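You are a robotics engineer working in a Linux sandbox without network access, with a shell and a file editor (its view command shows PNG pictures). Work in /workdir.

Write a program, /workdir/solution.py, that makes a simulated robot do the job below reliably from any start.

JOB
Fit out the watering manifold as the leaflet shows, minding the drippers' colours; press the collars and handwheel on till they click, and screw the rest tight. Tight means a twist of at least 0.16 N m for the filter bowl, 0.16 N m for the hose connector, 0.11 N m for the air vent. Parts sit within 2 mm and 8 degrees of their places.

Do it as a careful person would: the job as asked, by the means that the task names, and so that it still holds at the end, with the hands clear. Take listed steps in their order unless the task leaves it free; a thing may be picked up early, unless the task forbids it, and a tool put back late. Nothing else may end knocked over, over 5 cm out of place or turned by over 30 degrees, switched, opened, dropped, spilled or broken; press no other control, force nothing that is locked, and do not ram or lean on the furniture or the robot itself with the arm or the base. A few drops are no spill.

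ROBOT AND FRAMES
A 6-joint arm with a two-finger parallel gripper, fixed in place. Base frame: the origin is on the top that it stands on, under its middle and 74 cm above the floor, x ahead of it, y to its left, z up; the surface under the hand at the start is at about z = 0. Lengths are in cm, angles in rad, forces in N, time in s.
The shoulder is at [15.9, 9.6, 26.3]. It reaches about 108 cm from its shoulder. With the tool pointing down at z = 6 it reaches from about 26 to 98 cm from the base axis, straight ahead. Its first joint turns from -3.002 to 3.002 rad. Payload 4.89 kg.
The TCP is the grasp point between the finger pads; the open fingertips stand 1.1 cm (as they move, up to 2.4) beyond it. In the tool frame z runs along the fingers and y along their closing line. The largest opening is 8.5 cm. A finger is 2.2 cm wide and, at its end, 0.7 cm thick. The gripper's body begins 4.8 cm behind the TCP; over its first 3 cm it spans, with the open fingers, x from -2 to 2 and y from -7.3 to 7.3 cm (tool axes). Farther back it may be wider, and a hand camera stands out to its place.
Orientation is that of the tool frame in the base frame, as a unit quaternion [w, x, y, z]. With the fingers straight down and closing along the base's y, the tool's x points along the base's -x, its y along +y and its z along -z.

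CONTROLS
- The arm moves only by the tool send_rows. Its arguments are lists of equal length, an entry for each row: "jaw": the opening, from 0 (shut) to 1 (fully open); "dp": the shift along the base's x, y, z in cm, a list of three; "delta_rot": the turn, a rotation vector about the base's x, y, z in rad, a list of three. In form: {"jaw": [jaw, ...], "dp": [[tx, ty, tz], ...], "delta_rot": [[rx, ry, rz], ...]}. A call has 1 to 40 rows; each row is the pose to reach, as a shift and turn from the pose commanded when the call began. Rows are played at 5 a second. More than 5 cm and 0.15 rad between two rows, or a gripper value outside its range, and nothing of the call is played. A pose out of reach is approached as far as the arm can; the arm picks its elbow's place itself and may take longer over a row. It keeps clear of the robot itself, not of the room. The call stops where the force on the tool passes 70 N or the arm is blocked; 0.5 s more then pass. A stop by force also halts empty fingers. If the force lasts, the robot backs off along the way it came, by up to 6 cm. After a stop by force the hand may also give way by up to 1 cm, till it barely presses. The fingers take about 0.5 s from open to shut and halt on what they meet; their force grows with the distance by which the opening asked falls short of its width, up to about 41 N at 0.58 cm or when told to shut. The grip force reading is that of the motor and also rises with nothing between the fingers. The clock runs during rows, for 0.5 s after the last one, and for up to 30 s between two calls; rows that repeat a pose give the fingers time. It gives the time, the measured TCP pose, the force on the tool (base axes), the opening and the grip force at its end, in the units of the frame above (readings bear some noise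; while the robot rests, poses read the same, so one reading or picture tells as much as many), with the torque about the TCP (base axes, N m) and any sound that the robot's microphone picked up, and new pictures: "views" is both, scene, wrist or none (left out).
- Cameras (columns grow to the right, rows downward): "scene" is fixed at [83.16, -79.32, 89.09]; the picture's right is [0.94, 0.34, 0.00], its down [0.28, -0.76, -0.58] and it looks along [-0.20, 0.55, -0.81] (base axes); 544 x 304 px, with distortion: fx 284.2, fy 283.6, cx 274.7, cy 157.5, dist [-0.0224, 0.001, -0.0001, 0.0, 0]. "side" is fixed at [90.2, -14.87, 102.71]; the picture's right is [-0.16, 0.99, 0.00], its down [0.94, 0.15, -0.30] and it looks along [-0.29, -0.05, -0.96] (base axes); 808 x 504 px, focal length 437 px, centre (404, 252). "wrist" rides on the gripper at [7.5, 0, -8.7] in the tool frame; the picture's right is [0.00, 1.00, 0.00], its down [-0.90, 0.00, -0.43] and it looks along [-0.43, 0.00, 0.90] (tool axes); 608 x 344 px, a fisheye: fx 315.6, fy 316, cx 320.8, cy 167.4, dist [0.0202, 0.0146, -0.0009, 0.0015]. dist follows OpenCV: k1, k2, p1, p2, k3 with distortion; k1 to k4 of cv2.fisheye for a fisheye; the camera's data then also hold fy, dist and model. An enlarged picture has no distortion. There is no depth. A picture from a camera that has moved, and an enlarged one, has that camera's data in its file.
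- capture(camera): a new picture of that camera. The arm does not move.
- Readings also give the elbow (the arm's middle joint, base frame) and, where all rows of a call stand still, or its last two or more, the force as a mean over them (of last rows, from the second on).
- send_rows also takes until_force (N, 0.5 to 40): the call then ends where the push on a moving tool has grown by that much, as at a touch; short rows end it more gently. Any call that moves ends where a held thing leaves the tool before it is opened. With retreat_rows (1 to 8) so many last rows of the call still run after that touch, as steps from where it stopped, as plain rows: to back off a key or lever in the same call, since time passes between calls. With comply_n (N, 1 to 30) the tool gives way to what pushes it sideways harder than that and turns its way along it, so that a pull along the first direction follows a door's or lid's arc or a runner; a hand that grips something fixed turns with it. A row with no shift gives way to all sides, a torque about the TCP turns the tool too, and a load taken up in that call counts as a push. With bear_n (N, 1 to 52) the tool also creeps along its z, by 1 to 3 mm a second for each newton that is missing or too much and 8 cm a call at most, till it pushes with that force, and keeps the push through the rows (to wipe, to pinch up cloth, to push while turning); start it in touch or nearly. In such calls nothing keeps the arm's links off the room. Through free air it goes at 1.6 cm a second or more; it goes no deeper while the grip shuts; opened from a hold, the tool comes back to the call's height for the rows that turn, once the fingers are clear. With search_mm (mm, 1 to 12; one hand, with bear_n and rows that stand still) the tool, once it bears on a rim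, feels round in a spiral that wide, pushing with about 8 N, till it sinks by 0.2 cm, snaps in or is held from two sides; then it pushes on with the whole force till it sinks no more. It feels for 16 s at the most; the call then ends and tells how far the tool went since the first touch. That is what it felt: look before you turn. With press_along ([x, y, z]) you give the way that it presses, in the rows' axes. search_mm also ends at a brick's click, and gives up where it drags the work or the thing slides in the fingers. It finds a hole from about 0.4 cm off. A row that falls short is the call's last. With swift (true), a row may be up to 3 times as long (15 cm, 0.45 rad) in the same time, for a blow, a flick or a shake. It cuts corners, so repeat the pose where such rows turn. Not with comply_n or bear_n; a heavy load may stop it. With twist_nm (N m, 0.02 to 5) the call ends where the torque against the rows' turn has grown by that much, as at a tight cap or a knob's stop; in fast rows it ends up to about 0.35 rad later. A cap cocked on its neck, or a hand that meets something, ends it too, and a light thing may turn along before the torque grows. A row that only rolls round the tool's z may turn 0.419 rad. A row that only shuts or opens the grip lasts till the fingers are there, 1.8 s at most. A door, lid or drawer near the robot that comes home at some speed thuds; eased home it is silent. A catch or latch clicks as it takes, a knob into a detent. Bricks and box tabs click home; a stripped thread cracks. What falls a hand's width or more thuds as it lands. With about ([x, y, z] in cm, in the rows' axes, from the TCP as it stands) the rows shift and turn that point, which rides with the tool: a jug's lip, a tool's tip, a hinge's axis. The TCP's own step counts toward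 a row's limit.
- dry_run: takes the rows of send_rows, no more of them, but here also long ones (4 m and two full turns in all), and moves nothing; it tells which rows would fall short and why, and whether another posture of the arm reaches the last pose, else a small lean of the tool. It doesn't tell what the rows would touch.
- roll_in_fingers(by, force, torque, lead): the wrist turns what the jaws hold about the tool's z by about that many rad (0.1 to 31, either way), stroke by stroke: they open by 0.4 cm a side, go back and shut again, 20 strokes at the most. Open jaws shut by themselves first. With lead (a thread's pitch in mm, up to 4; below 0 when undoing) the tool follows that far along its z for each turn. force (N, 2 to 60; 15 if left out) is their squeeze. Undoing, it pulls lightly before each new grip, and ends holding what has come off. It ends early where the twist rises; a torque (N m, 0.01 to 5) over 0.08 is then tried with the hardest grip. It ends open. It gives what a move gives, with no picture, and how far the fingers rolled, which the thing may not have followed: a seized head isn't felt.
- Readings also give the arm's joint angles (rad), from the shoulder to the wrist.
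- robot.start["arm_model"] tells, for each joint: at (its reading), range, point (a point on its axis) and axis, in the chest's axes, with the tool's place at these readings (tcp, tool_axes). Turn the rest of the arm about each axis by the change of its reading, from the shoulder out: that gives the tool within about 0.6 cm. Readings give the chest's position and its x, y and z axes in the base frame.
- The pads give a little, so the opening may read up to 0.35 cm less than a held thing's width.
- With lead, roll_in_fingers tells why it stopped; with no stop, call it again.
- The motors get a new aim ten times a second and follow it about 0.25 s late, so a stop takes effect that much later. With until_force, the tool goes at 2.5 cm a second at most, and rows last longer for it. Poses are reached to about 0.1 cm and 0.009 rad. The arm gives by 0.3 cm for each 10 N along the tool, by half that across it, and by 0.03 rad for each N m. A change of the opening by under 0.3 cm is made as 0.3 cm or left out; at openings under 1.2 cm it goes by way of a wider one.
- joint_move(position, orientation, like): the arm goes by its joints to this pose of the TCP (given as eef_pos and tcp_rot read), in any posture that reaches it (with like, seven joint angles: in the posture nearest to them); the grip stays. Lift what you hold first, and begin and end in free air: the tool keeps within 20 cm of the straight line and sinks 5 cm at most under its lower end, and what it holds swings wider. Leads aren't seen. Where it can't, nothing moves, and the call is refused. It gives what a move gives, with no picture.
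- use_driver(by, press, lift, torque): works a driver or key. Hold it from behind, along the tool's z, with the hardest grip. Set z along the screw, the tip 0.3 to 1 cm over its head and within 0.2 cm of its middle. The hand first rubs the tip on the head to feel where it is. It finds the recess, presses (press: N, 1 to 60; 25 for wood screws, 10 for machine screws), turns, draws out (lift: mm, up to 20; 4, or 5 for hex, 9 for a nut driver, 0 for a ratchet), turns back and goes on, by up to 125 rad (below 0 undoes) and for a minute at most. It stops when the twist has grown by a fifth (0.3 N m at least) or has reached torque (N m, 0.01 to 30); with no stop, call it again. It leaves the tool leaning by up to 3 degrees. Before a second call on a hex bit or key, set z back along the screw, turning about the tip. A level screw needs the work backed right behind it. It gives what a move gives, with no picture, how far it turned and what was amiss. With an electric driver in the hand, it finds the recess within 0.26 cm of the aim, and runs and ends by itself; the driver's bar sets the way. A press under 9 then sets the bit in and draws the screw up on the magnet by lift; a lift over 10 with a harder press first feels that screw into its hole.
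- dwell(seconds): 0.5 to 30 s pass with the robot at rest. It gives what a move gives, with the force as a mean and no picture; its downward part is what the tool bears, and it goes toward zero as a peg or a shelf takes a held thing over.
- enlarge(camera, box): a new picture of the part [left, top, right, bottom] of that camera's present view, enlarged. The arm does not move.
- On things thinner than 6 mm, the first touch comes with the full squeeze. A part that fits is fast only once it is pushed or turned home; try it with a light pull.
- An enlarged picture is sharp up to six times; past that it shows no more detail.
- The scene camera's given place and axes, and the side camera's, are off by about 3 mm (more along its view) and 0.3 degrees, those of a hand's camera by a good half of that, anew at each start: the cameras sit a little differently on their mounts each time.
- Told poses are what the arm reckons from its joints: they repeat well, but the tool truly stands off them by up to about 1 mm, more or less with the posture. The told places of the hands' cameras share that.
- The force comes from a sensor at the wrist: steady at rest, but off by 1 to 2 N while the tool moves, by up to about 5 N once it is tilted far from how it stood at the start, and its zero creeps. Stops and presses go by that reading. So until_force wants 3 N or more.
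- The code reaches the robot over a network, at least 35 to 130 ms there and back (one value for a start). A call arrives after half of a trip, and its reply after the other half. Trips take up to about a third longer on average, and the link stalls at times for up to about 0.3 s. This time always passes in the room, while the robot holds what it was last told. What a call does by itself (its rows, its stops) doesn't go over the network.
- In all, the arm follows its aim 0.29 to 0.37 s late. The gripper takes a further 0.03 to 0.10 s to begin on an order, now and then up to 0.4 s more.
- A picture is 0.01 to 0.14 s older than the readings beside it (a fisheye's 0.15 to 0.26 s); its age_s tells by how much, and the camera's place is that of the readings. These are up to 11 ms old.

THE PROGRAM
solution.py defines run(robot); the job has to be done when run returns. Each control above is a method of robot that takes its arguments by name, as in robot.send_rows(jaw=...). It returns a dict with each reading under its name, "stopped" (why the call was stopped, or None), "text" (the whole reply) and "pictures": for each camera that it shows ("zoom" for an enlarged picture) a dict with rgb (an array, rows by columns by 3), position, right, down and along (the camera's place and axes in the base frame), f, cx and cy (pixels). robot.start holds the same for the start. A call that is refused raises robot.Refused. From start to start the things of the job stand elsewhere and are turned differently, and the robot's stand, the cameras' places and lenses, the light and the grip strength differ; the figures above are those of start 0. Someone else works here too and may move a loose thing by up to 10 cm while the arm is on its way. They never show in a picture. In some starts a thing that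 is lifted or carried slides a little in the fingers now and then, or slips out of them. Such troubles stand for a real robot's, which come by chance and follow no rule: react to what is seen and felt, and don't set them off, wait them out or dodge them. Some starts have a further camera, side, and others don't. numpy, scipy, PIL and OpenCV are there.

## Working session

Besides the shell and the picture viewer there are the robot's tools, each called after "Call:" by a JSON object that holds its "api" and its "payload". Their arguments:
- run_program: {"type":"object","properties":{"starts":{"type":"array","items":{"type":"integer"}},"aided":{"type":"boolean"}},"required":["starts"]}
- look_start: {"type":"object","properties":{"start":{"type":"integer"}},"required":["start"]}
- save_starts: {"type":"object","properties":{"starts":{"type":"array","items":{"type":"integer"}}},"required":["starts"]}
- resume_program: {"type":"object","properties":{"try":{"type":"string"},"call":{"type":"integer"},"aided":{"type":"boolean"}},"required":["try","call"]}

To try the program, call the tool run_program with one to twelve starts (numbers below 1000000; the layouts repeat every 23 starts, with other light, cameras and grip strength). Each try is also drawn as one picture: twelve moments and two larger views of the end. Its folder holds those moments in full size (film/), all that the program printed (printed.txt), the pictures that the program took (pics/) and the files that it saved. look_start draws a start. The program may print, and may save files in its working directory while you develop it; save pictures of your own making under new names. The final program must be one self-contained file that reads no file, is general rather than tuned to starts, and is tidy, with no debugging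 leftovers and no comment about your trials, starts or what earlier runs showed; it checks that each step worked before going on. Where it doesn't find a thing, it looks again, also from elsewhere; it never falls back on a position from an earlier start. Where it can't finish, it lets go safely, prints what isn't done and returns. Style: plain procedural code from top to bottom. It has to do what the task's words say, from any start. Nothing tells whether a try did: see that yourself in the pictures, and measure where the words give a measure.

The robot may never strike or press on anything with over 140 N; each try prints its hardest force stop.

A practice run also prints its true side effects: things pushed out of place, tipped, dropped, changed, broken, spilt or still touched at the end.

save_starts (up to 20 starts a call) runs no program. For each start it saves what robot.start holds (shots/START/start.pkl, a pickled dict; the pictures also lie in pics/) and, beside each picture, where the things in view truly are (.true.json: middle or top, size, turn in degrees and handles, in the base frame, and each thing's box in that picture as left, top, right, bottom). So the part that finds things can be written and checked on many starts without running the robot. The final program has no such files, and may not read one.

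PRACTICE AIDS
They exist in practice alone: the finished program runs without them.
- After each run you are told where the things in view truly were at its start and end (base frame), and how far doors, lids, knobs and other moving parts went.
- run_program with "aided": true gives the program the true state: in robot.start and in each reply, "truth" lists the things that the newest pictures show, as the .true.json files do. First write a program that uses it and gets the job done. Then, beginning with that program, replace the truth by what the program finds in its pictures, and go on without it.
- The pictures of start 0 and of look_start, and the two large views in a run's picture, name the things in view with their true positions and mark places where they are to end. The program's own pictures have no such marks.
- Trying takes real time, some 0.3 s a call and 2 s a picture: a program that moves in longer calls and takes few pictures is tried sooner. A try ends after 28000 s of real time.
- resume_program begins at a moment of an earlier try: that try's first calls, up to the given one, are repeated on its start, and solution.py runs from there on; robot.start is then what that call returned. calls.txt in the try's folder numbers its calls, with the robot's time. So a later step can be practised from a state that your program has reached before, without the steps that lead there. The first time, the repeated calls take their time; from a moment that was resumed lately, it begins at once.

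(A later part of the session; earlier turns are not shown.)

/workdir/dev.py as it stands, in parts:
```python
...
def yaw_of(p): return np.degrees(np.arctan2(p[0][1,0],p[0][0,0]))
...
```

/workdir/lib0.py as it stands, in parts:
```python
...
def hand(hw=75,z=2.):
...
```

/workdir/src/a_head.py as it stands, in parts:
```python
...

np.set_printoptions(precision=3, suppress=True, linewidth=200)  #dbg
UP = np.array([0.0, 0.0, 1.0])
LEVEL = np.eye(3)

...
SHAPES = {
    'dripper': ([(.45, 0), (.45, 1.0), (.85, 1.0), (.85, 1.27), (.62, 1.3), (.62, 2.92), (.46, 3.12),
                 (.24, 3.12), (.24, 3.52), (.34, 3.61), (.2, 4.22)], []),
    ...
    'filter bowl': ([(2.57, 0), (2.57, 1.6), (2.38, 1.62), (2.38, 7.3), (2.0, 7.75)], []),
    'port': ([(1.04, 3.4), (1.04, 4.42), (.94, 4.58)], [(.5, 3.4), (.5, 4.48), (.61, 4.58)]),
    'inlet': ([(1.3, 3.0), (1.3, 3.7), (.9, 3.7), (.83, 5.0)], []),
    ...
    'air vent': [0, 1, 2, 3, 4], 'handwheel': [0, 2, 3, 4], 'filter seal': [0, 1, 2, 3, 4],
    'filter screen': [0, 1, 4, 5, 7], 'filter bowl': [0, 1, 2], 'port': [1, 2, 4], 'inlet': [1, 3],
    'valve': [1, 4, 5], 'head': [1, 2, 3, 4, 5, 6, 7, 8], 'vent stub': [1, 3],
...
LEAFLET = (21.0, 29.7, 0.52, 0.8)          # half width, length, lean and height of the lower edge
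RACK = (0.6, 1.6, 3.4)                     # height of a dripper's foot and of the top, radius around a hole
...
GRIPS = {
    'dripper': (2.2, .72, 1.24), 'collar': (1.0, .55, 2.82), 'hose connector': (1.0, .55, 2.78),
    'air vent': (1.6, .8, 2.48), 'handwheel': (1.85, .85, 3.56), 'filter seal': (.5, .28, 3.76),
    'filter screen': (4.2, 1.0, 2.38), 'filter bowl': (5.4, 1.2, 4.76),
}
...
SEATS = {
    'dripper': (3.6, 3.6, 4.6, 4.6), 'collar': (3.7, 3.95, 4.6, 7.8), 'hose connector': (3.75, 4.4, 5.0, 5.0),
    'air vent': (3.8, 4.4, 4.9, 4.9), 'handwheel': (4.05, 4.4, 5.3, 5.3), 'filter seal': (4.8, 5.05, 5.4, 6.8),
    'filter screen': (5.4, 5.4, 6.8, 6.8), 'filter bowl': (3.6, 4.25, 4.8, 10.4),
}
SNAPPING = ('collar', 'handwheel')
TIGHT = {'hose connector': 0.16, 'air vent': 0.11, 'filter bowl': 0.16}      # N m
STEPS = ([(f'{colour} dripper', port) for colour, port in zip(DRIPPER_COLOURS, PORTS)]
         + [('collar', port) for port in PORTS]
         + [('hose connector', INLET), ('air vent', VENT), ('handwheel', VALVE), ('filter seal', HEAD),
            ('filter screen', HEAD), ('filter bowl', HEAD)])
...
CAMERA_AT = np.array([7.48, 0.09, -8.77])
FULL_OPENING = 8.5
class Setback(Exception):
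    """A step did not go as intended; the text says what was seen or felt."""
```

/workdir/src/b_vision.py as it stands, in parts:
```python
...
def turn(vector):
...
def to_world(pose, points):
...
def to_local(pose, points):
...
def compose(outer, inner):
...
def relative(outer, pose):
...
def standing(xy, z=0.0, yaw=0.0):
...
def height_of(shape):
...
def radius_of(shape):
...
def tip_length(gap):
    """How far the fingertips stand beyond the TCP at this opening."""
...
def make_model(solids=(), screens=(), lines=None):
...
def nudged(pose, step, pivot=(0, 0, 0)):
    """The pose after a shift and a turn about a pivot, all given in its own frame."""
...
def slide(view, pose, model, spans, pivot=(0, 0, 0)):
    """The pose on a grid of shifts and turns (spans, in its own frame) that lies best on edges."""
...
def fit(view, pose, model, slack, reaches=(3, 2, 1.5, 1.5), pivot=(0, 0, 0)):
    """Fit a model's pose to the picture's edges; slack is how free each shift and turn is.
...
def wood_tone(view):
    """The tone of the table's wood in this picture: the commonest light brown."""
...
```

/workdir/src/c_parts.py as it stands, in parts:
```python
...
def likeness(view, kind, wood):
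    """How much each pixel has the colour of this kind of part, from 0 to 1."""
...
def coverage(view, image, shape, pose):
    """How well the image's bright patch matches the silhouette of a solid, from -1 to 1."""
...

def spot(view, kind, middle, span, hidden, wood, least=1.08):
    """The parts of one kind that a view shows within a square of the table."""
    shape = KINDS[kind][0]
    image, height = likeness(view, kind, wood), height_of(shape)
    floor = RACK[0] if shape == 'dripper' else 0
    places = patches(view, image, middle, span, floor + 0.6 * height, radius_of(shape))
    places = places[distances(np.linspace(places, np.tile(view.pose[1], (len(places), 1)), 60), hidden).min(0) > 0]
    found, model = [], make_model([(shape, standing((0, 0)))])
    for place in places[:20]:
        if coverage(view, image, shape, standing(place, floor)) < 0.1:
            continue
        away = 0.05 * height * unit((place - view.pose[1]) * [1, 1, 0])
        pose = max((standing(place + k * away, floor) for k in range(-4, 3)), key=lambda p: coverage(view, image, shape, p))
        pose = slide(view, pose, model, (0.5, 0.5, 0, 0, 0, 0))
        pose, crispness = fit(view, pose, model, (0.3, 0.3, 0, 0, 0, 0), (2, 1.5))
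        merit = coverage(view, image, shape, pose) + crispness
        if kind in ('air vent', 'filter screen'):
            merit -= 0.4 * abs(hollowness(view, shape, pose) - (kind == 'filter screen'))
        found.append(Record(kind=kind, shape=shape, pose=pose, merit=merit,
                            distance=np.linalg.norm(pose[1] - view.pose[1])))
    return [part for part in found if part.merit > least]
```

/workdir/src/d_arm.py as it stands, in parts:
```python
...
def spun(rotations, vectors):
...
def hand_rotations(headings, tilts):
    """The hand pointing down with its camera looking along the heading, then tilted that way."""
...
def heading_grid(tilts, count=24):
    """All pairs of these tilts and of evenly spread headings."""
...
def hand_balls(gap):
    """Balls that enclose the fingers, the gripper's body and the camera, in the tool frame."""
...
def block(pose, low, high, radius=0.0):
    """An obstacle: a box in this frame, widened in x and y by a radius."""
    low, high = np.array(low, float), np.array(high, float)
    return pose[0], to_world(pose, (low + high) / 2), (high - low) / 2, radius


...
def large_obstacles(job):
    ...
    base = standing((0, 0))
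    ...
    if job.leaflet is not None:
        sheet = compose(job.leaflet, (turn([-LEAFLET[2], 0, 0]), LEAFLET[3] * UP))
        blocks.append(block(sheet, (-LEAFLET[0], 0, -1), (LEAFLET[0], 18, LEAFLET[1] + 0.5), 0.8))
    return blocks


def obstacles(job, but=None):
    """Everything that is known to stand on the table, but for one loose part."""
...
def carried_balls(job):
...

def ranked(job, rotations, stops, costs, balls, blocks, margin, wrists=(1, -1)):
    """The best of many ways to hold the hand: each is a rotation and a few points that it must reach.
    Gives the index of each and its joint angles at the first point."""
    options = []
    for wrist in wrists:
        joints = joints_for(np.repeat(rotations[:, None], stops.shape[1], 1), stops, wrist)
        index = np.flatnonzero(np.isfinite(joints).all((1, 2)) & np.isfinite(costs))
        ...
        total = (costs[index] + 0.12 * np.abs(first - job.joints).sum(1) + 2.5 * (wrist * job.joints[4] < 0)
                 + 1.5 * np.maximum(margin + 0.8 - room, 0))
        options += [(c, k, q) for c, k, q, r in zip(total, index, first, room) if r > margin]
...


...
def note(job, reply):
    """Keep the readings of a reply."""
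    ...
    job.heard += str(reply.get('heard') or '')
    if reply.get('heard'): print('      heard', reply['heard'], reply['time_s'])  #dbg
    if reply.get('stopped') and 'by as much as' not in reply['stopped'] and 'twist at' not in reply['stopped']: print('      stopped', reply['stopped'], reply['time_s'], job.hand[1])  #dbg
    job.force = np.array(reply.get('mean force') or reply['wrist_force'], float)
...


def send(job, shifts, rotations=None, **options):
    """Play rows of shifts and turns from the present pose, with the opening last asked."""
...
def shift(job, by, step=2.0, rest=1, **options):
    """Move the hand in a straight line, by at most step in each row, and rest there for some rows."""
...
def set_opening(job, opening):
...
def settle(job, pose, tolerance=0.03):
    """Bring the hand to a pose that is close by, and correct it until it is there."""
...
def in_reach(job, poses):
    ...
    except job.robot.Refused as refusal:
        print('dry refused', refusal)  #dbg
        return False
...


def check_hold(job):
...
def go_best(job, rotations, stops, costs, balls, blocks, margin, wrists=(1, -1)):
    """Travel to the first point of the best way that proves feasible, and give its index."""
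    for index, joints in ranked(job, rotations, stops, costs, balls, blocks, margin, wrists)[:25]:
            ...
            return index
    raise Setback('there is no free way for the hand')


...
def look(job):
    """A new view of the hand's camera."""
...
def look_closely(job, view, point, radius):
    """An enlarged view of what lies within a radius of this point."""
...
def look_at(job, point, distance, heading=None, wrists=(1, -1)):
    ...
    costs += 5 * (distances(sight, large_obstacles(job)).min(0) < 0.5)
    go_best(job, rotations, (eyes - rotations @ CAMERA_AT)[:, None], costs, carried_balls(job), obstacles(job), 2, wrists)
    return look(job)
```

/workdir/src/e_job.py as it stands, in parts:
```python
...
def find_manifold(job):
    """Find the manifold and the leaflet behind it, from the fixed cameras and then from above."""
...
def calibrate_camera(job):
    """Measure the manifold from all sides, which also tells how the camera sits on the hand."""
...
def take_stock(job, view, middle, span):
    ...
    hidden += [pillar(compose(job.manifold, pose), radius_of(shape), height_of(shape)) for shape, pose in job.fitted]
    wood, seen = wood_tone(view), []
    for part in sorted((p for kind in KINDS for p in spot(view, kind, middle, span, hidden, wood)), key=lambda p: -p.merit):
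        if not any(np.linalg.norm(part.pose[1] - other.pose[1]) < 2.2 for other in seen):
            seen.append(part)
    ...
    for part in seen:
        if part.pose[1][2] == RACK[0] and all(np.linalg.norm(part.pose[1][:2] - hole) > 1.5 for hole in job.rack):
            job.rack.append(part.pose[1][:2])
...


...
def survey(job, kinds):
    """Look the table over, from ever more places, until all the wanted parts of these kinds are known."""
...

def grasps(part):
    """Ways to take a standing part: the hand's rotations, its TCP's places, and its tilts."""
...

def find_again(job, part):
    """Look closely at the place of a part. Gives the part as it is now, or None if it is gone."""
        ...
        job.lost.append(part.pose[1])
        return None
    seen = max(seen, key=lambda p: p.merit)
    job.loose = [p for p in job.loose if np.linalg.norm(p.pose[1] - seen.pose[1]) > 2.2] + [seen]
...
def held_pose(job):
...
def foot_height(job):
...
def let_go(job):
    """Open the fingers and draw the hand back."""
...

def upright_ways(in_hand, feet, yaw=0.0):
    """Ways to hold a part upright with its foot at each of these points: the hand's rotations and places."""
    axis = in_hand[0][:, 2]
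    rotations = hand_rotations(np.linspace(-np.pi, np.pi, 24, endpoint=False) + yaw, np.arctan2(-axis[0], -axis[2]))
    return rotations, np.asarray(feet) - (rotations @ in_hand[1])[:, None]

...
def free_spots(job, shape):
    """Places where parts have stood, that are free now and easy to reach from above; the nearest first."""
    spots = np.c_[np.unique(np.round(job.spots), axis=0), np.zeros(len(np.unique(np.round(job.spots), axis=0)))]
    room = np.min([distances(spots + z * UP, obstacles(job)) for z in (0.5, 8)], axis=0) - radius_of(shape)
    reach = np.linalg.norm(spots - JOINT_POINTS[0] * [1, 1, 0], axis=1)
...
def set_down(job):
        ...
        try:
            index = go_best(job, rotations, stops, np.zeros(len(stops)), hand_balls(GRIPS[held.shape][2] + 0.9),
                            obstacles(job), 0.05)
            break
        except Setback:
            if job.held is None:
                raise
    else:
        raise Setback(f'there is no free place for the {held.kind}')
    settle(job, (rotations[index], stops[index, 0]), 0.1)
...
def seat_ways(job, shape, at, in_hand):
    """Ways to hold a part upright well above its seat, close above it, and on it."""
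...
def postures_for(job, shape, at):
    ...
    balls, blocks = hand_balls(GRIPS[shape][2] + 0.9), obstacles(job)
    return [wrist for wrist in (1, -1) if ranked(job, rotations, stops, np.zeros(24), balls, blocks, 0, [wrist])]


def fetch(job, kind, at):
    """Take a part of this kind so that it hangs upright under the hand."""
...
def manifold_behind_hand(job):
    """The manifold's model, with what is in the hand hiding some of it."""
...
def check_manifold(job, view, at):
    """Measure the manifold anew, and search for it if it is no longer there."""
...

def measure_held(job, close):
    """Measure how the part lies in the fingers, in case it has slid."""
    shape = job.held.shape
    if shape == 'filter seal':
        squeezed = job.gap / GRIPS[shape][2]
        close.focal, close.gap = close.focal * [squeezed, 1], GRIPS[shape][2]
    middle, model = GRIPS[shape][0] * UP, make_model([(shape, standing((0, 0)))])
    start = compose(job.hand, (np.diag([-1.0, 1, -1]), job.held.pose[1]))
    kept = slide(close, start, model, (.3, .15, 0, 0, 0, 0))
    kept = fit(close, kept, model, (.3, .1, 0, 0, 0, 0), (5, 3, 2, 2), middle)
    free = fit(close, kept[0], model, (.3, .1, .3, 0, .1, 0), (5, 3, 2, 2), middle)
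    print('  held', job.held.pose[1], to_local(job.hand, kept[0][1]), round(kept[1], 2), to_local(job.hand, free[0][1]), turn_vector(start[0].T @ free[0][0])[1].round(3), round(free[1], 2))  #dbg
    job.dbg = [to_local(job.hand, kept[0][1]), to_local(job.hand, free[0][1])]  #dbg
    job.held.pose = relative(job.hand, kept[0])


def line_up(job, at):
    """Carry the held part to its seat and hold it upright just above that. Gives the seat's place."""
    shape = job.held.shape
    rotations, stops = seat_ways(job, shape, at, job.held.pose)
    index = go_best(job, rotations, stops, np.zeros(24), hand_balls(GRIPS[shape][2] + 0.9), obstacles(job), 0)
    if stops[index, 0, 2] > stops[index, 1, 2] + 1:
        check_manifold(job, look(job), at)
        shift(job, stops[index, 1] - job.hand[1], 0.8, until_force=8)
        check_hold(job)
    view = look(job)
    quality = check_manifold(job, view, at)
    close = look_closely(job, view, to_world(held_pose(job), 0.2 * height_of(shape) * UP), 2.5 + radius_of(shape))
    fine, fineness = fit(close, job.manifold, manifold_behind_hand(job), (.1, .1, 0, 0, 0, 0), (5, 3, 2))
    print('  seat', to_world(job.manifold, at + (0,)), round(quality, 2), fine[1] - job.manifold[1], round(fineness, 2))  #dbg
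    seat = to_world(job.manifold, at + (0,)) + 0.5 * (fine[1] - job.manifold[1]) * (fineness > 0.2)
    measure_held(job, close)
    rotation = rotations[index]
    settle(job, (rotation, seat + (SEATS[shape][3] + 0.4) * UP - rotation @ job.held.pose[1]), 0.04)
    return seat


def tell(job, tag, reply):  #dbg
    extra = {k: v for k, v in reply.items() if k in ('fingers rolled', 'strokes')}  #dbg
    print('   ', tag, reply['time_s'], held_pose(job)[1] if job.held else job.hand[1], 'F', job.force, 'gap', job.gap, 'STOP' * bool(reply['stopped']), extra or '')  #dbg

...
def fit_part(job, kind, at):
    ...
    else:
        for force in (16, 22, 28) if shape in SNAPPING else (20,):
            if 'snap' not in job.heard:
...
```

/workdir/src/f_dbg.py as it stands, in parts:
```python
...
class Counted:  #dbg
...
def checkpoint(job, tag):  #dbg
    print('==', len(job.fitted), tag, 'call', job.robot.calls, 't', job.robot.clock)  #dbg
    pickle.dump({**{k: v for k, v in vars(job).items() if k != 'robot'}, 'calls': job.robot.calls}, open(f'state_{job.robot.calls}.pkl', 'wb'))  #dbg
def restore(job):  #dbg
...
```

```bash
cd /workdir && python3 - <<'E'
p='src/a_head.py'; s=open(p).read()
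a=s.index("    'dripper': ([(.45, 0)"); b=s.index("    'port': ([")
s=s[:a]+'''    'dripper': ([(.45, 0), (.45, 1.0), (.86, 1.02), (.86, 1.28), (.62, 1.3), (.62, 2.9), (.46, 3.11),
                 (.24, 3.11), (.24, 3.52), (.34, 3.61), (.2, 4.21)], []),
    'collar': ([(1.41, 0), (1.41, 1.6)], [(1.11, 0), (1.11, 1.3), (.69, 1.3), (.69, 1.6)]),
    'hose connector': ([(1.4, 0), (1.4, 1.6), (.8, 1.7), (.8, 2.4), (.65, 2.42), (.65, 2.74),
                        (.8, 2.8), (.61, 4.01)], []),
    'air vent': ([(1.26, 0), (1.26, 2.4), (1.01, 2.8), (.4, 2.9), (.4, 3.3)], []),
    'handwheel': ([(1.1, 0), (1.1, 1.4), (1.8, 1.4), (1.8, 2.3), (1.6, 2.51)], []),
    'filter seal': ([(1.9, 0), (1.9, .8)], [(1.26, 0), (1.26, .68), (1.38, .8)]),
    'filter screen': ([(1.21, 0), (1.21, .8), (1.16, .8), (1.16, 4.2), (1.21, 4.2), (1.21, 5.0)],
                      [(.75, 0), (.75, 4.89)]),
    'filter bowl': ([(2.59, 0), (2.59, 1.6), (2.4, 1.62), (2.41, 7.29), (2.2, 7.75)], []),
'''+s[b:]
s=s.replace("'filter bowl': [0, 1, 2], 'port'","'filter bowl': [0, 1, 2, 3, 4], 'port'")
a=s.index("    'dripper': (3.6, 3.6"); b=s.index("SNAPPING")
s=s[:a]+'''    'dripper': (3.6, 3.6, 4.6, 4.6), 'collar': (3.8, 3.92, 4.6, 7.8), 'hose connector': (3.8, 4.42, 5.0, 5.0),
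    'air vent': (3.8, 4.42, 4.9, 4.9), 'handwheel': (4.0, 4.12, 5.3, 5.3), 'filter seal': (4.8, 5.1, 5.4, 6.8),
    'filter screen': (5.4, 5.4, 6.8, 6.8), 'filter bowl': (3.6, 4.25, 4.8, 10.4),
}
'''+s[b:]
s=s.replace("np.set_printoptions(precision=3, suppress=True, linewidth=200)  #dbg\n","np.set_printoptions(precision=3, suppress=True, linewidth=200)  #dbg\ndef log(*a): print(*a, file=open('log.txt', 'a'))  #dbg\n")
open(p,'w').write(s)

p='src/c_parts.py'; s=open(p).read()
s=s.replace("def spot(view, kind, middle, span, hidden, wood, least=1.08):\n    \"\"\"The parts of one kind that a view shows within a square of the table.\"\"\"",
 "def spot(view, kind, middle, span, hidden, wood, least=1.08):\n    \"\"\"The parts of one kind that stand within a square, at the height of its middle.\"\"\"")
s=s.replace("    floor = RACK[0] if shape == 'dripper' else 0\n","    floor = middle[2]\n")
open(p,'w').write(s)

p='src/d_arm.py'; s=open(p).read()
s=s.replace("widened in x and y by a radius","widened in x and y by a radius")
s=s.replace("(LEAFLET[0], 18, LEAFLET[1] + 0.5), 0.8))","(LEAFLET[0], 18, LEAFLET[1] + 0.5), 0.5))")
s=s.replace('''def ranked(job, rotations, stops, costs, balls, blocks, margin, wrists=(1, -1)):
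    """The best of many ways to hold the hand: each is a rotation and a few points that it must reach.
    Gives the index of each and its joint angles at the first point."""
    options = []
    for wrist in wrists:
''','''def ranked(job, rotations, stops, costs, balls, blocks, margin, wrists=(1, -1)):
    """The best of many ways to hold the hand: each is a rotation and a few points that it must reach.
    Gives the index of each and its joint angles at the first point. wrists are the preferred postures."""
    options = []
    for wrist in (1, -1):
''')
s=s.replace("                 + 1.5 * np.maximum(margin + 0.8 - room, 0))","                 + 6 * (wrist not in wrists) + 1.5 * np.maximum(margin + 0.8 - room, 0))")
s=s.replace('''    """Travel to the first point of the best way that proves feasible, and give its index."""''','''    """Travel to the first point of the best way that proves feasible. Gives its index, or None."""''')
s=s.replace("    raise Setback('there is no free way for the hand')\n","    return None\n")
s=s.replace('''    go_best(job, rotations, (eyes - rotations @ CAMERA_AT)[:, None], costs, carried_balls(job), obstacles(job), 2, wrists)
''','''    stops = (eyes - rotations @ CAMERA_AT)[:, None]
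    if go_best(job, rotations, stops, costs, carried_balls(job), obstacles(job), 2, wrists) is None:
        raise Setback('the camera cannot get to its place')
''')
s=s.replace("print('      heard'","log('      heard'").replace("print('      stopped'","log('      stopped'").replace("print('dry","log('dry")
open(p,'w').write(s)

p='src/e_job.py'; s=open(p).read()
s=s.replace('''    wood, seen = wood_tone(view), []
    for part in sorted((p for kind in KINDS for p in spot(view, kind, middle, span, hidden, wood)), key=lambda p: -p.merit):
''','''    wood, found, seen = wood_tone(view), [], []
    for kind in KINDS:
        floor = RACK[0] * (KINDS[kind][0] == 'dripper')
        found += spot(view, kind, np.r_[middle[:2], floor], span, hidden, wood) if job.wanted[kind] else []
    for part in sorted(found, key=lambda p: -p.merit):
''')
s=s.replace("        if part.pose[1][2] == RACK[0] and all(","        if part.shape == 'dripper' and all(")
a=s.index("def grasps(part):"); b=s.index("def find_again")
s=s[:a]+'''def grasps(part, tilts, count):
    """Ways to take a standing part: the hand's rotations, its TCP's places, and its tilts."""
    height, depth, width = GRIPS[part.shape]
    grip = to_world(part.pose, height * UP)
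    headings, tilts = heading_grid(tilts, count)
    aside = np.clip(-1.2 * np.sin(tilts), -0.6, 0.6) * (depth < 0.6)
    floor = RACK[1] + 0.3 if part.pose[1][2] > 0.3 else 0
    depths = np.minimum(depth, (grip[2] - floor - 0.2 - (1.1 - np.abs(aside)) * np.abs(np.sin(tilts))) / np.cos(tilts))
    rotations = hand_rotations(headings, tilts)
    return rotations, grip - spun(rotations, np.c_[aside, 0 * aside, tip_length(width) - depths]), tilts


def approach(job, part, wrists):
    """Bring the open hand over a part, upright if it can be. Gives the pose in which to take the part."""
    slanted = (.15, -.15, .3, -.3, .45, -.45, .6, -.6, .75, -.75, .9, -.9)
    for tilts, count, spare in (((0,), 24, 1.8), ((0,), 72, 1.1), (slanted, 36, 1.6), (slanted, 72, 1.0)):
        rotations, points, tilts = grasps(part, tilts, count)
        back = height_of(part.shape) - GRIPS[part.shape][0] + 3.5
        stops = points[:, None] - rotations[:, None, :, 2] * np.array([back, back / 2, 0])[:, None]
        opening, blocks = GRIPS[part.shape][2] + spare, obstacles(job, but=part)
        index = go_best(job, rotations, stops, 3 * np.abs(tilts), hand_balls(opening), blocks, 0.05, wrists)
        if index is not None:
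            set_opening(job, opening)
            return rotations[index], points[index]
    raise Setback(f'there is no free way to the {part.kind}')


'''+s[b:]
s=s.replace('''    spots = np.c_[np.unique(np.round(job.spots), axis=0), np.zeros(len(np.unique(np.round(job.spots), axis=0)))]
''','''    spots = np.unique(np.round(job.spots), axis=0) @ LEVEL[:2]
''')
s=s.replace('''        try:
            index = go_best(job, rotations, stops, np.zeros(len(stops)), hand_balls(GRIPS[held.shape][2] + 0.9),
                            obstacles(job), 0.05)
            break
        except Setback:
            if job.held is None:
                raise
    else:''','''        index = go_best(job, rotations, stops, np.zeros(24), hand_balls(GRIPS[held.shape][2] + 0.9), obstacles(job), 0)
        if index is not None:
            break
    else:''')
s=s.replace('''    return [wrist for wrist in (1, -1) if ranked(job, rotations, stops, np.zeros(24), balls, blocks, 0, [wrist])]
''','''    return {np.sign(joints[4]) for _, joints in ranked(job, rotations, stops, np.zeros(24), balls, blocks, 0)}
''')
a=s.index("def measure_held(")
s=s[:a]+'''def measure_held(job, close):
    """Measure how the part lies in the fingers, in case it has slid."""
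    shape = job.held.shape
    if shape == 'filter seal':
        close.focal, close.gap = close.focal * [job.gap / GRIPS[shape][2], 1], GRIPS[shape][2]
    middle, model, start = GRIPS[shape][0] * UP, make_model([(shape, standing((0, 0)))]), held_pose(job)
    start = job.hand[0] @ turn([0, in_hand_tilt(job.held.pose), 0]).T @ np.diag([-1.0, 1, -1]), start[1]
    kept = slide(close, start, model, (.25, .12, 0, 0, 0, 0))
    kept, quality = fit(close, kept, model, (.3, .1, .03, 0, .005, 0), (5, 3, 2, 2), middle)
    fits = [(kept, quality + 0.1)]
    if quality < 0.62:
        eye = to_local(kept, close.pose[1]) - middle
        for depth in (0, -0.4, -0.8, -1.3, 0.4):
            pose = nudged(kept, np.r_[eye * depth / eye[2] * [1, 0, 1], 0, 0, 0])
            pose = slide(close, pose, model, (.9, 0, 0, 0, .3, 0), middle)
            fits.append(fit(close, pose, model, (.3, .05, .4, 0, .15, 0), (7, 5, 3, 2, 2), middle))
    pose, quality = max(fits, key=lambda f: f[1])
    log('  held', job.held.pose[1], [(to_local(job.hand, p[1]).round(2).tolist(), round(float(in_hand_tilt(relative(job.hand, p))), 2), round(q, 2)) for p, q in (fits[0], max(fits[1:] or fits, key=lambda f: f[1]))], 'SLID' * (pose is not kept))  #dbg
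    job.held.pose = relative(job.hand, pose)


def line_up(job, at):
    """Carry the held part to its seat and hold it upright just above that. Gives the seat's place."""
    shape = job.held.shape
    rotations, stops = seat_ways(job, shape, at, job.held.pose)
    index = go_best(job, rotations, stops, np.zeros(24), hand_balls(GRIPS[shape][2] + 0.9), obstacles(job), 0)
    if index is None:
        raise Setback(f'there is no free way to the seat of the {job.held.kind}')
    if stops[index, 0, 2] > stops[index, 1, 2] + 1:
        check_manifold(job, look(job), at)
        shift(job, stops[index, 1] - job.hand[1], 0.8, until_force=8)
        check_hold(job)
    view = look(job)
    quality = check_manifold(job, view, at)
    close = look_closely(job, view, to_world(held_pose(job), 0.3 * height_of(shape) * UP), 2.5 + radius_of(shape))
    fine, fineness = fit(close, job.manifold, manifold_behind_hand(job), (.1, .1, 0, 0, 0, 0), (5, 3, 2))
    log('  seat', to_world(job.manifold, at + (0,)), round(quality, 2), fine[1] - job.manifold[1], round(fineness, 2))  #dbg
    seat = to_world(job.manifold, at + (0,)) + 0.5 * (fine[1] - job.manifold[1]) * (fineness > 0.2)
    measure_held(job, close)
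    rotation = upright_ways(job.held.pose, [seat], yaw_of(job.manifold))[0][index]
    settle(job, (rotation, seat + (SEATS[shape][3] + 0.4) * UP - rotation @ job.held.pose[1]), 0.04)
    check_hold(job)
    return seat


def tell(job, tag, reply):  #dbg
    extra = {k: v for k, v in reply.items() if k in ('fingers rolled', 'strokes')}  #dbg
    log('   ', tag, reply['time_s'], held_pose(job)[1] if job.held else job.hand[1], 'F', job.force, 'gap', job.gap, 'STOP' * bool(reply['stopped']), extra or '')  #dbg


def push(job, force, way=0.0):
    """Push down with this force, after a free way of at most that length, and ease off again."""
    more = max(force - max(job.force[2], 0), 4)
    reply = shift(job, -(max(way, 0) + 0.055 * more + 0.2) * UP, 0.15 if force < 12 else 0.1, until_force=more)
    tell(job, f'push {force}', reply)  #dbg
    if job.force[2] > 6:
        shift(job, 0.025 * job.force[2] * UP)
    check_hold(job)


def lower(job, seat):
    """Lower the held part until it rests on its seat, and feel for the way in if it stops on a rim."""
    home, rest, rim, over = SEATS[job.held.shape]
    if over > rim + 1:
        reply = shift(job, seat + (rim + 0.4) * UP - held_pose(job)[1], 0.3, until_force=9)
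        tell(job, 'down', reply)  #dbg
        if not reply['stopped']:
            settle(job, (job.hand[0], job.hand[1] + seat + (rim + 0.35) * UP - held_pose(job)[1]), 0.06)
    push(job, 10, foot_height(job) - rest)
    if foot_height(job) > rest + 0.22:
        reply = send(job, np.zeros((10, 3)), bear_n=12, search_mm=4, press_along=[0, 0, -1])
        tell(job, 'search', reply)  #dbg
        check_hold(job)
    if foot_height(job) > rest + 0.22:
        shift(job, (over + 1 - foot_height(job)) * UP, 0.5)
        check_hold(job)
        raise Setback(f'the {job.held.kind} does not go onto its seat')
    log('    off', ((held_pose(job)[1] - seat) @ job.hand[0])[:2])  #dbg


def screw(job):
    """Turn the part between the fingers until it is tight."""
    shape, rolled = job.held.shape, 0.0
    while rolled < 34:
        reply = note(job, job.robot.roll_in_fingers(by=24 if rolled == 0 else 6, force=20, lead=2,
                                                    torque=1.7 * TIGHT[shape]))
        tell(job, 'roll', reply)  #dbg
        rolled += max(reply['fingers rolled'], 1)
        if 'twist' in (reply['stopped'] or ''):
            return True
    return False


def press(job):
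    """Press the held part home; a collar or the handwheel until it clicks."""
    snapping = job.held.shape in SNAPPING
    for force in (16, 24, 32) if snapping else (16, 26) if job.held.shape == 'filter seal' else (20,):
        if not (snapping and 'snap' in job.heard):
            push(job, force)
    return not snapping or 'snap' in job.heard


def press_with_fingertips(job, shape, seat):
    """Press on a part's top, harder than it can be pushed in the grip."""
    set_opening(job, 1.7 if shape == 'collar' else 0.9)
    top = SEATS[shape][1] + height_of(shape)
    settle(job, (hand_rotations(yaw_of(job.hand) + np.pi, 0), seat + (top + 3 + tip_length(job.gap)) * UP), 0.06)
    push(job, 10, 3)
    push(job, 38)
    if 'snap' not in job.heard:
        send(job, np.zeros((8, 3)), bear_n=52)
    shift(job, 5 * UP, 0.8)
    set_opening(job, GRIPS[shape][2] + 0.9)
    return 'snap' in job.heard


def inspect(job, kind, at):
    """Look at a part that has been let go on its seat. Gives how far it stands above its home."""
    shape = KINDS[kind][0]
    view = look(job)
    check_manifold(job, view, at)
    pose = compose(job.manifold, standing(at, SEATS[shape][0]))
    close = look_closely(job, view, to_world(pose, height_of(shape) / 2 * UP), 2 + radius_of(shape))
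    screens = [(s, relative(pose, compose(job.manifold, p))) for s, p in job.fitted if shape == s == 'collar']
    model = make_model([(shape, standing((0, 0)))], screens)
    found = slide(close, pose, model, (0, 0, 1.0, 0, 0, 0))
    found, quality = fit(close, found, model, (.03, .03, .3, 0, 0, 0), (5, 3, 2, 2))
    log('  inspect', found[1] - pose[1], round(quality, 2), round(coverage(view, likeness(view, kind, wood_tone(view)), shape, pose), 2))  #dbg
    return found[1][2] - pose[1][2] if quality > 0.2 else np.inf


def fit_part(job, kind, at):
    shape = KINDS[kind][0]
    fetch(job, kind, at)
    seat = line_up(job, at)
    job.heard = ''
    lower(job, seat)
    fast = screw(job) if shape in TIGHT else press(job)
    let_go(job)
    if not fast and shape in SNAPPING:
        fast = press_with_fingertips(job, shape, seat)
    job.wanted[kind] -= 1
    job.fitted.append((shape, standing(at, SEATS[shape][0])))
    height = inspect(job, kind, at)
    if not fast or abs(height) > 0.3: print('DOUBT', kind, fast, height)  #dbg


def new_job(robot):
    job = Record(robot=robot, opening=FULL_OPENING, mount=np.zeros(6), manifold=None, leaflet=None, rack=[], loose=[],
                 fitted=[], lost=[], spots=[], held=None, heard='', wanted={kind: KINDS[kind][1] for kind in KINDS})
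    note(job, robot.start)
    return job


def run(robot):
    robot = Counted(robot)  #dbg
    job = new_job(robot)
    if not restore(job):  #dbg
        find_manifold(job)
        calibrate_camera(job)
        survey(job, KINDS)
    while len(job.fitted) < len(STEPS):
        kind, at = STEPS[len(job.fitted)]
        for attempt in range(3):
            checkpoint(job, kind)  #dbg
            try:
                fit_part(job, kind, at)
                break
            except Setback as setback:
                print('SETBACK', len(job.fitted), setback, robot.calls)
                log('SETBACK', setback)  #dbg
                if STEPS[len(job.fitted) % 18] != (kind, at): break  #dbg
        else:
            return
    print('all done')
'''
s=s.replace('''def upright_ways(in_hand, feet, yaw=0.0):
    """Ways to hold a part upright with its foot at each of these points: the hand's rotations and places."""
    axis = in_hand[0][:, 2]
    rotations = hand_rotations(np.linspace(-np.pi, np.pi, 24, endpoint=False) + yaw, np.arctan2(-axis[0], -axis[2]))
''','''def in_hand_tilt(in_hand):
    """How far the hand has to be tilted for a part that it holds to stand upright."""
    return np.arctan2(-in_hand[0][0, 2], -in_hand[0][2, 2])


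def upright_ways(in_hand, feet, yaw=0.0):
    """Ways to hold a part upright with its foot at each of these points: the hand's rotations and places."""
    rotations = hand_rotations(np.linspace(-np.pi, np.pi, 24, endpoint=False) + yaw, in_hand_tilt(in_hand))
''')
import re
s=re.sub(r"print\(('(?:found|calibrated|survey|  again|  gripped|  set down|  moved|  manifold quality)')",r"log(\1",s)
open(p,'w').write(s)
p='src/f_dbg.py'; s=open(p).read()
s=s.replace("print('=='","log('=='"); open(p,'w').write(s)
E
grep -n "print(" src/*.py | cut -c1-120; ./mk.sh; python3 - <<'E'
import sys; sys.path.insert(0,'/workdir')
from dev import *
for t in (0.3,-0.5):
    R=hand_rotations(0.7,t); ih=relative((R,np.zeros(3)),standing((0,0)))
    print(in_hand_tilt(ih), (R @ turn([0, in_hand_tilt(ih), 0]).T @ np.diag([-1.0, 1, -1])).round(3).tolist(), np.arctan2(R[1,0],R[0,0])+np.pi)
E
```

```text
src/a_head.py:13:def log(*a): print(*a, file=open('log.txt', 'a'))  #dbg
src/e_job.py:423:    if not fast or abs(height) > 0.3: print('DOUBT', kind, fast, height)  #dbg
src/e_job.py:448:                print('SETBACK', len(job.fitted), setback, robot.calls)
src/e_job.py:453:    print('all done')
1499 solution.py
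0.3 [[0.631, -0.644, -0.432], [0.532, 0.765, -0.364], [0.565, 0.0, 0.825]] 0.6999999999999997
-0.5 [[0.413, -0.644, 0.644], [0.348, 0.765, 0.542], [-0.841, 0.0, 0.54]] 0.6999999999999997
```

```bash
cd /workdir && ls && cat mk.sh rs.sh && wc -l src/*.py && cat src/a_head.py
```

```text
ba.py
ba1.py
ba2.py
cam.py
dev.py
exp
k0.py
lib0.py
mk.sh
mont.py
ov.py
pics
rs.sh
runs
shots
solution.py
src
start0
t1.py
t10.py
t11.py
t12.py
t13.py
t14.py
t15.py
t2.py
t3.py
t4.py
t5.py
t6.py
t7.py
t8.py
t9.py
#!/bin/bash
cd /workdir; cat src/[a-y]_*.py "$@" > solution.py; python3 -c "import solution" && wc -l solution.py
#!/bin/bash
# rs.sh RUN CALL [extra]: build solution.py to resume from a saved state
cd /workdir; ./mk.sh $3
python3 - "$1" "$2" <<'P'
import sys,base64,glob
f=glob.glob(f'/workdir/runs/{sys.argv[1]}*/**/state_{sys.argv[2]}.pkl',recursive=True)[0]
s=open('/workdir/solution.py').read().replace('STATE = None',"STATE = '%s'"%base64.b64encode(open(f,'rb').read()).decode())
open('/workdir/solution.py','w').write(s); print(f)
P
  108 src/a_head.py
  432 src/b_vision.py
   86 src/c_parts.py
  400 src/d_arm.py
  453 src/e_job.py
   20 src/f_dbg.py
 1499 total
"""Fit out the watering manifold in the order that its leaflet shows.

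Lengths are in cm, angles in rad, forces in N. A pose is a pair (rotation matrix, origin). Every
part is a solid of revolution, which is found by its colour and then measured by fitting its
outline to the edges in a picture of the hand's camera.
"""
from types import SimpleNamespace as Record

import cv2
import numpy as np

np.set_printoptions(precision=3, suppress=True, linewidth=200)  #dbg
def log(*a): print(*a, file=open('log.txt', 'a'))  #dbg
UP = np.array([0.0, 0.0, 1.0])
LEVEL = np.eye(3)

# ---------------------------------------------------------------------------------------------
# The kit

# Profiles as (radius, height) from the foot upward: the outside, then the bore.
SHAPES = {
    'dripper': ([(.45, 0), (.45, 1.0), (.86, 1.02), (.86, 1.28), (.62, 1.3), (.62, 2.9), (.46, 3.11),
                 (.24, 3.11), (.24, 3.52), (.34, 3.61), (.2, 4.21)], []),
    'collar': ([(1.41, 0), (1.41, 1.6)], [(1.11, 0), (1.11, 1.3), (.69, 1.3), (.69, 1.6)]),
    'hose connector': ([(1.4, 0), (1.4, 1.6), (.8, 1.7), (.8, 2.4), (.65, 2.42), (.65, 2.74),
                        (.8, 2.8), (.61, 4.01)], []),
    'air vent': ([(1.26, 0), (1.26, 2.4), (1.01, 2.8), (.4, 2.9), (.4, 3.3)], []),
    'handwheel': ([(1.1, 0), (1.1, 1.4), (1.8, 1.4), (1.8, 2.3), (1.6, 2.51)], []),
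    'filter seal': ([(1.9, 0), (1.9, .8)], [(1.26, 0), (1.26, .68), (1.38, .8)]),
    'filter screen': ([(1.21, 0), (1.21, .8), (1.16, .8), (1.16, 4.2), (1.21, 4.2), (1.21, 5.0)],
                      [(.75, 0), (.75, 4.89)]),
    'filter bowl': ([(2.59, 0), (2.59, 1.6), (2.4, 1.62), (2.41, 7.29), (2.2, 7.75)], []),
    'port': ([(1.04, 3.4), (1.04, 4.42), (.94, 4.58)], [(.5, 3.4), (.5, 4.48), (.61, 4.58)]),
    'inlet': ([(1.3, 3.0), (1.3, 3.7), (.9, 3.7), (.83, 5.0)], []),
    'valve': ([(1.29, 3.0), (1.29, 3.98), (1.21, 4.08), (.4, 4.1), (.4, 5.16), (.3, 5.26)], []),
    'head': ([(2.61, 3.0), (2.61, 3.45), (2.0, 3.5), (2.0, 4.65), (1.18, 4.7), (1.18, 5.25), (.7, 5.35),
              (.7, 6.6), (.55, 6.77)], []),
    'vent stub': ([(1.0, 3.3), (1.0, 3.75), (.62, 3.78), (.53, 4.85)], []),
}
# The corners of each profile that show as an edge.
RIMS = {
    'dripper': [2, 3, 4, 5, 6, 9, 10], 'collar': [0, 1, 2, 5], 'hose connector': [0, 1, 2, 6, 7],
    'air vent': [0, 1, 2, 3, 4], 'handwheel': [0, 2, 3, 4], 'filter seal': [0, 1, 2, 3, 4],
    'filter screen': [0, 1, 4, 5, 7], 'filter bowl': [0, 1, 2, 3, 4], 'port': [1, 2, 4], 'inlet': [1, 3],
    'valve': [1, 4, 5], 'head': [1, 2, 3, 4, 5, 6, 7, 8], 'vent stub': [1, 3],
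}

# The manifold's frame: x runs along its ports from MINT to OLIVE, y away from the labels.
PORTS = [(-10.5 + 4.2 * k, -3.4) for k in range(6)]
INLET, VALVE, HEAD, VENT = (-10.5, 4.0), (-4.6, 4.0), (2.8, 4.22), (10.5, 4.01)
FITTINGS = [('port', at) for at in PORTS] + [('inlet', INLET), ('valve', VALVE), ('head', HEAD),
                                             ('vent stub', VENT)]
BOARD = (13.45, 7.35, 1.1)                 # half length, half width and height of its base
LEAFLET = (21.0, 29.7, 0.52, 0.8)          # half width, length, lean and height of the lower edge

RACK = (0.6, 1.6, 3.4)                     # height of a dripper's foot and of the top, radius around a hole

# For each kind of part: its shape, how many there are, and its colour against the table's wood
# (hue in degrees, how far the hue may be off, strength, least and greatest brightness).
KINDS = {
    'blue dripper': ('dripper', 2, (231, 30, 45, -150, 20)),
    'yellow dripper': ('dripper', 2, (84, 22, 45, -90, 40)),
    'red dripper': ('dripper', 2, (3, 15, 50, -150, 20)),
    'collar': ('collar', 6, (240, 180, 0, -400, -28)),
    'hose connector': ('hose connector', 1, (75, 30, 25, -120, 60)),
    'air vent': ('air vent', 1, (238, 45, 7, -12, 90)),
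    'handwheel': ('handwheel', 1, (153, 35, 22, -120, 60)),
    'filter seal': ('filter seal', 1, (26, 17, 26, -110, 40)),
    'filter screen': ('filter screen', 1, (238, 45, 6, -36, 90)),
    'filter bowl': ('filter bowl', 1, (226, 35, 13, -40, 90)),
}
DRIPPER_COLOURS = ['blue', 'yellow', 'red', 'red', 'blue', 'yellow']       # from MINT to OLIVE

# How each shape is held: the height of the middle of the grip, how far the fingertips reach below
# that, and the width there.
GRIPS = {
    'dripper': (2.2, .72, 1.24), 'collar': (1.0, .55, 2.82), 'hose connector': (1.0, .55, 2.78),
    'air vent': (1.6, .8, 2.48), 'handwheel': (1.85, .85, 3.56), 'filter seal': (.5, .28, 3.76),
    'filter screen': (4.2, 1.0, 2.38), 'filter bowl': (5.4, 1.2, 4.76),
}
SEAL_SQUEEZED = 2.7                        # the opening that holds the soft seal
# For each shape, heights of its foot: at home, where it comes to rest before it is made fast, on
# the last rim that it could catch on, and when it just passes over its seat.
SEATS = {
    'dripper': (3.6, 3.6, 4.6, 4.6), 'collar': (3.8, 3.92, 4.6, 7.8), 'hose connector': (3.8, 4.42, 5.0, 5.0),
    'air vent': (3.8, 4.42, 4.9, 4.9), 'handwheel': (4.0, 4.12, 5.3, 5.3), 'filter seal': (4.8, 5.1, 5.4, 6.8),
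    'filter screen': (5.4, 5.4, 6.8, 6.8), 'filter bowl': (3.6, 4.25, 4.8, 10.4),
}
SNAPPING = ('collar', 'handwheel')
TIGHT = {'hose connector': 0.16, 'air vent': 0.11, 'filter bowl': 0.16}      # N m
STEPS = ([(f'{colour} dripper', port) for colour, port in zip(DRIPPER_COLOURS, PORTS)]
         + [('collar', port) for port in PORTS]
         + [('hose connector', INLET), ('air vent', VENT), ('handwheel', VALVE), ('filter seal', HEAD),
            ('filter screen', HEAD), ('filter bowl', HEAD)])

# ---------------------------------------------------------------------------------------------
# The robot, with all joints at zero

JOINT_POINTS = np.array([[6, 0, 26.3], [6, 13.8, 26.3], [6, .7, 68.8], [6, .7, 108], [6, 13.4, 108], [16, 23.4, 108]])
JOINT_AXES = np.array([[0, 0, 1], [0, 1, 0], [0, 1, 0], [0, -1, 0], [-1, 0, 0], [0, 1, 0]], float)
JOINT_LIMITS = np.array([[-2.9, -1.6, 0.4, -1.11, -2.9, -2.95], [2.9, 1.9, 2.74, 4.7, 2.9, 2.95]])
TOOL_AT_ZERO = (np.array([[-1, 0, 0], [0, 0, 1], [0, 1, 0]], float), np.array([16, 37.6, 108]))
CAMERA_AT = np.array([7.48, 0.09, -8.77])
FULL_OPENING = 8.5


class Setback(Exception):
    """A step did not go as intended; the text says what was seen or felt."""
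```

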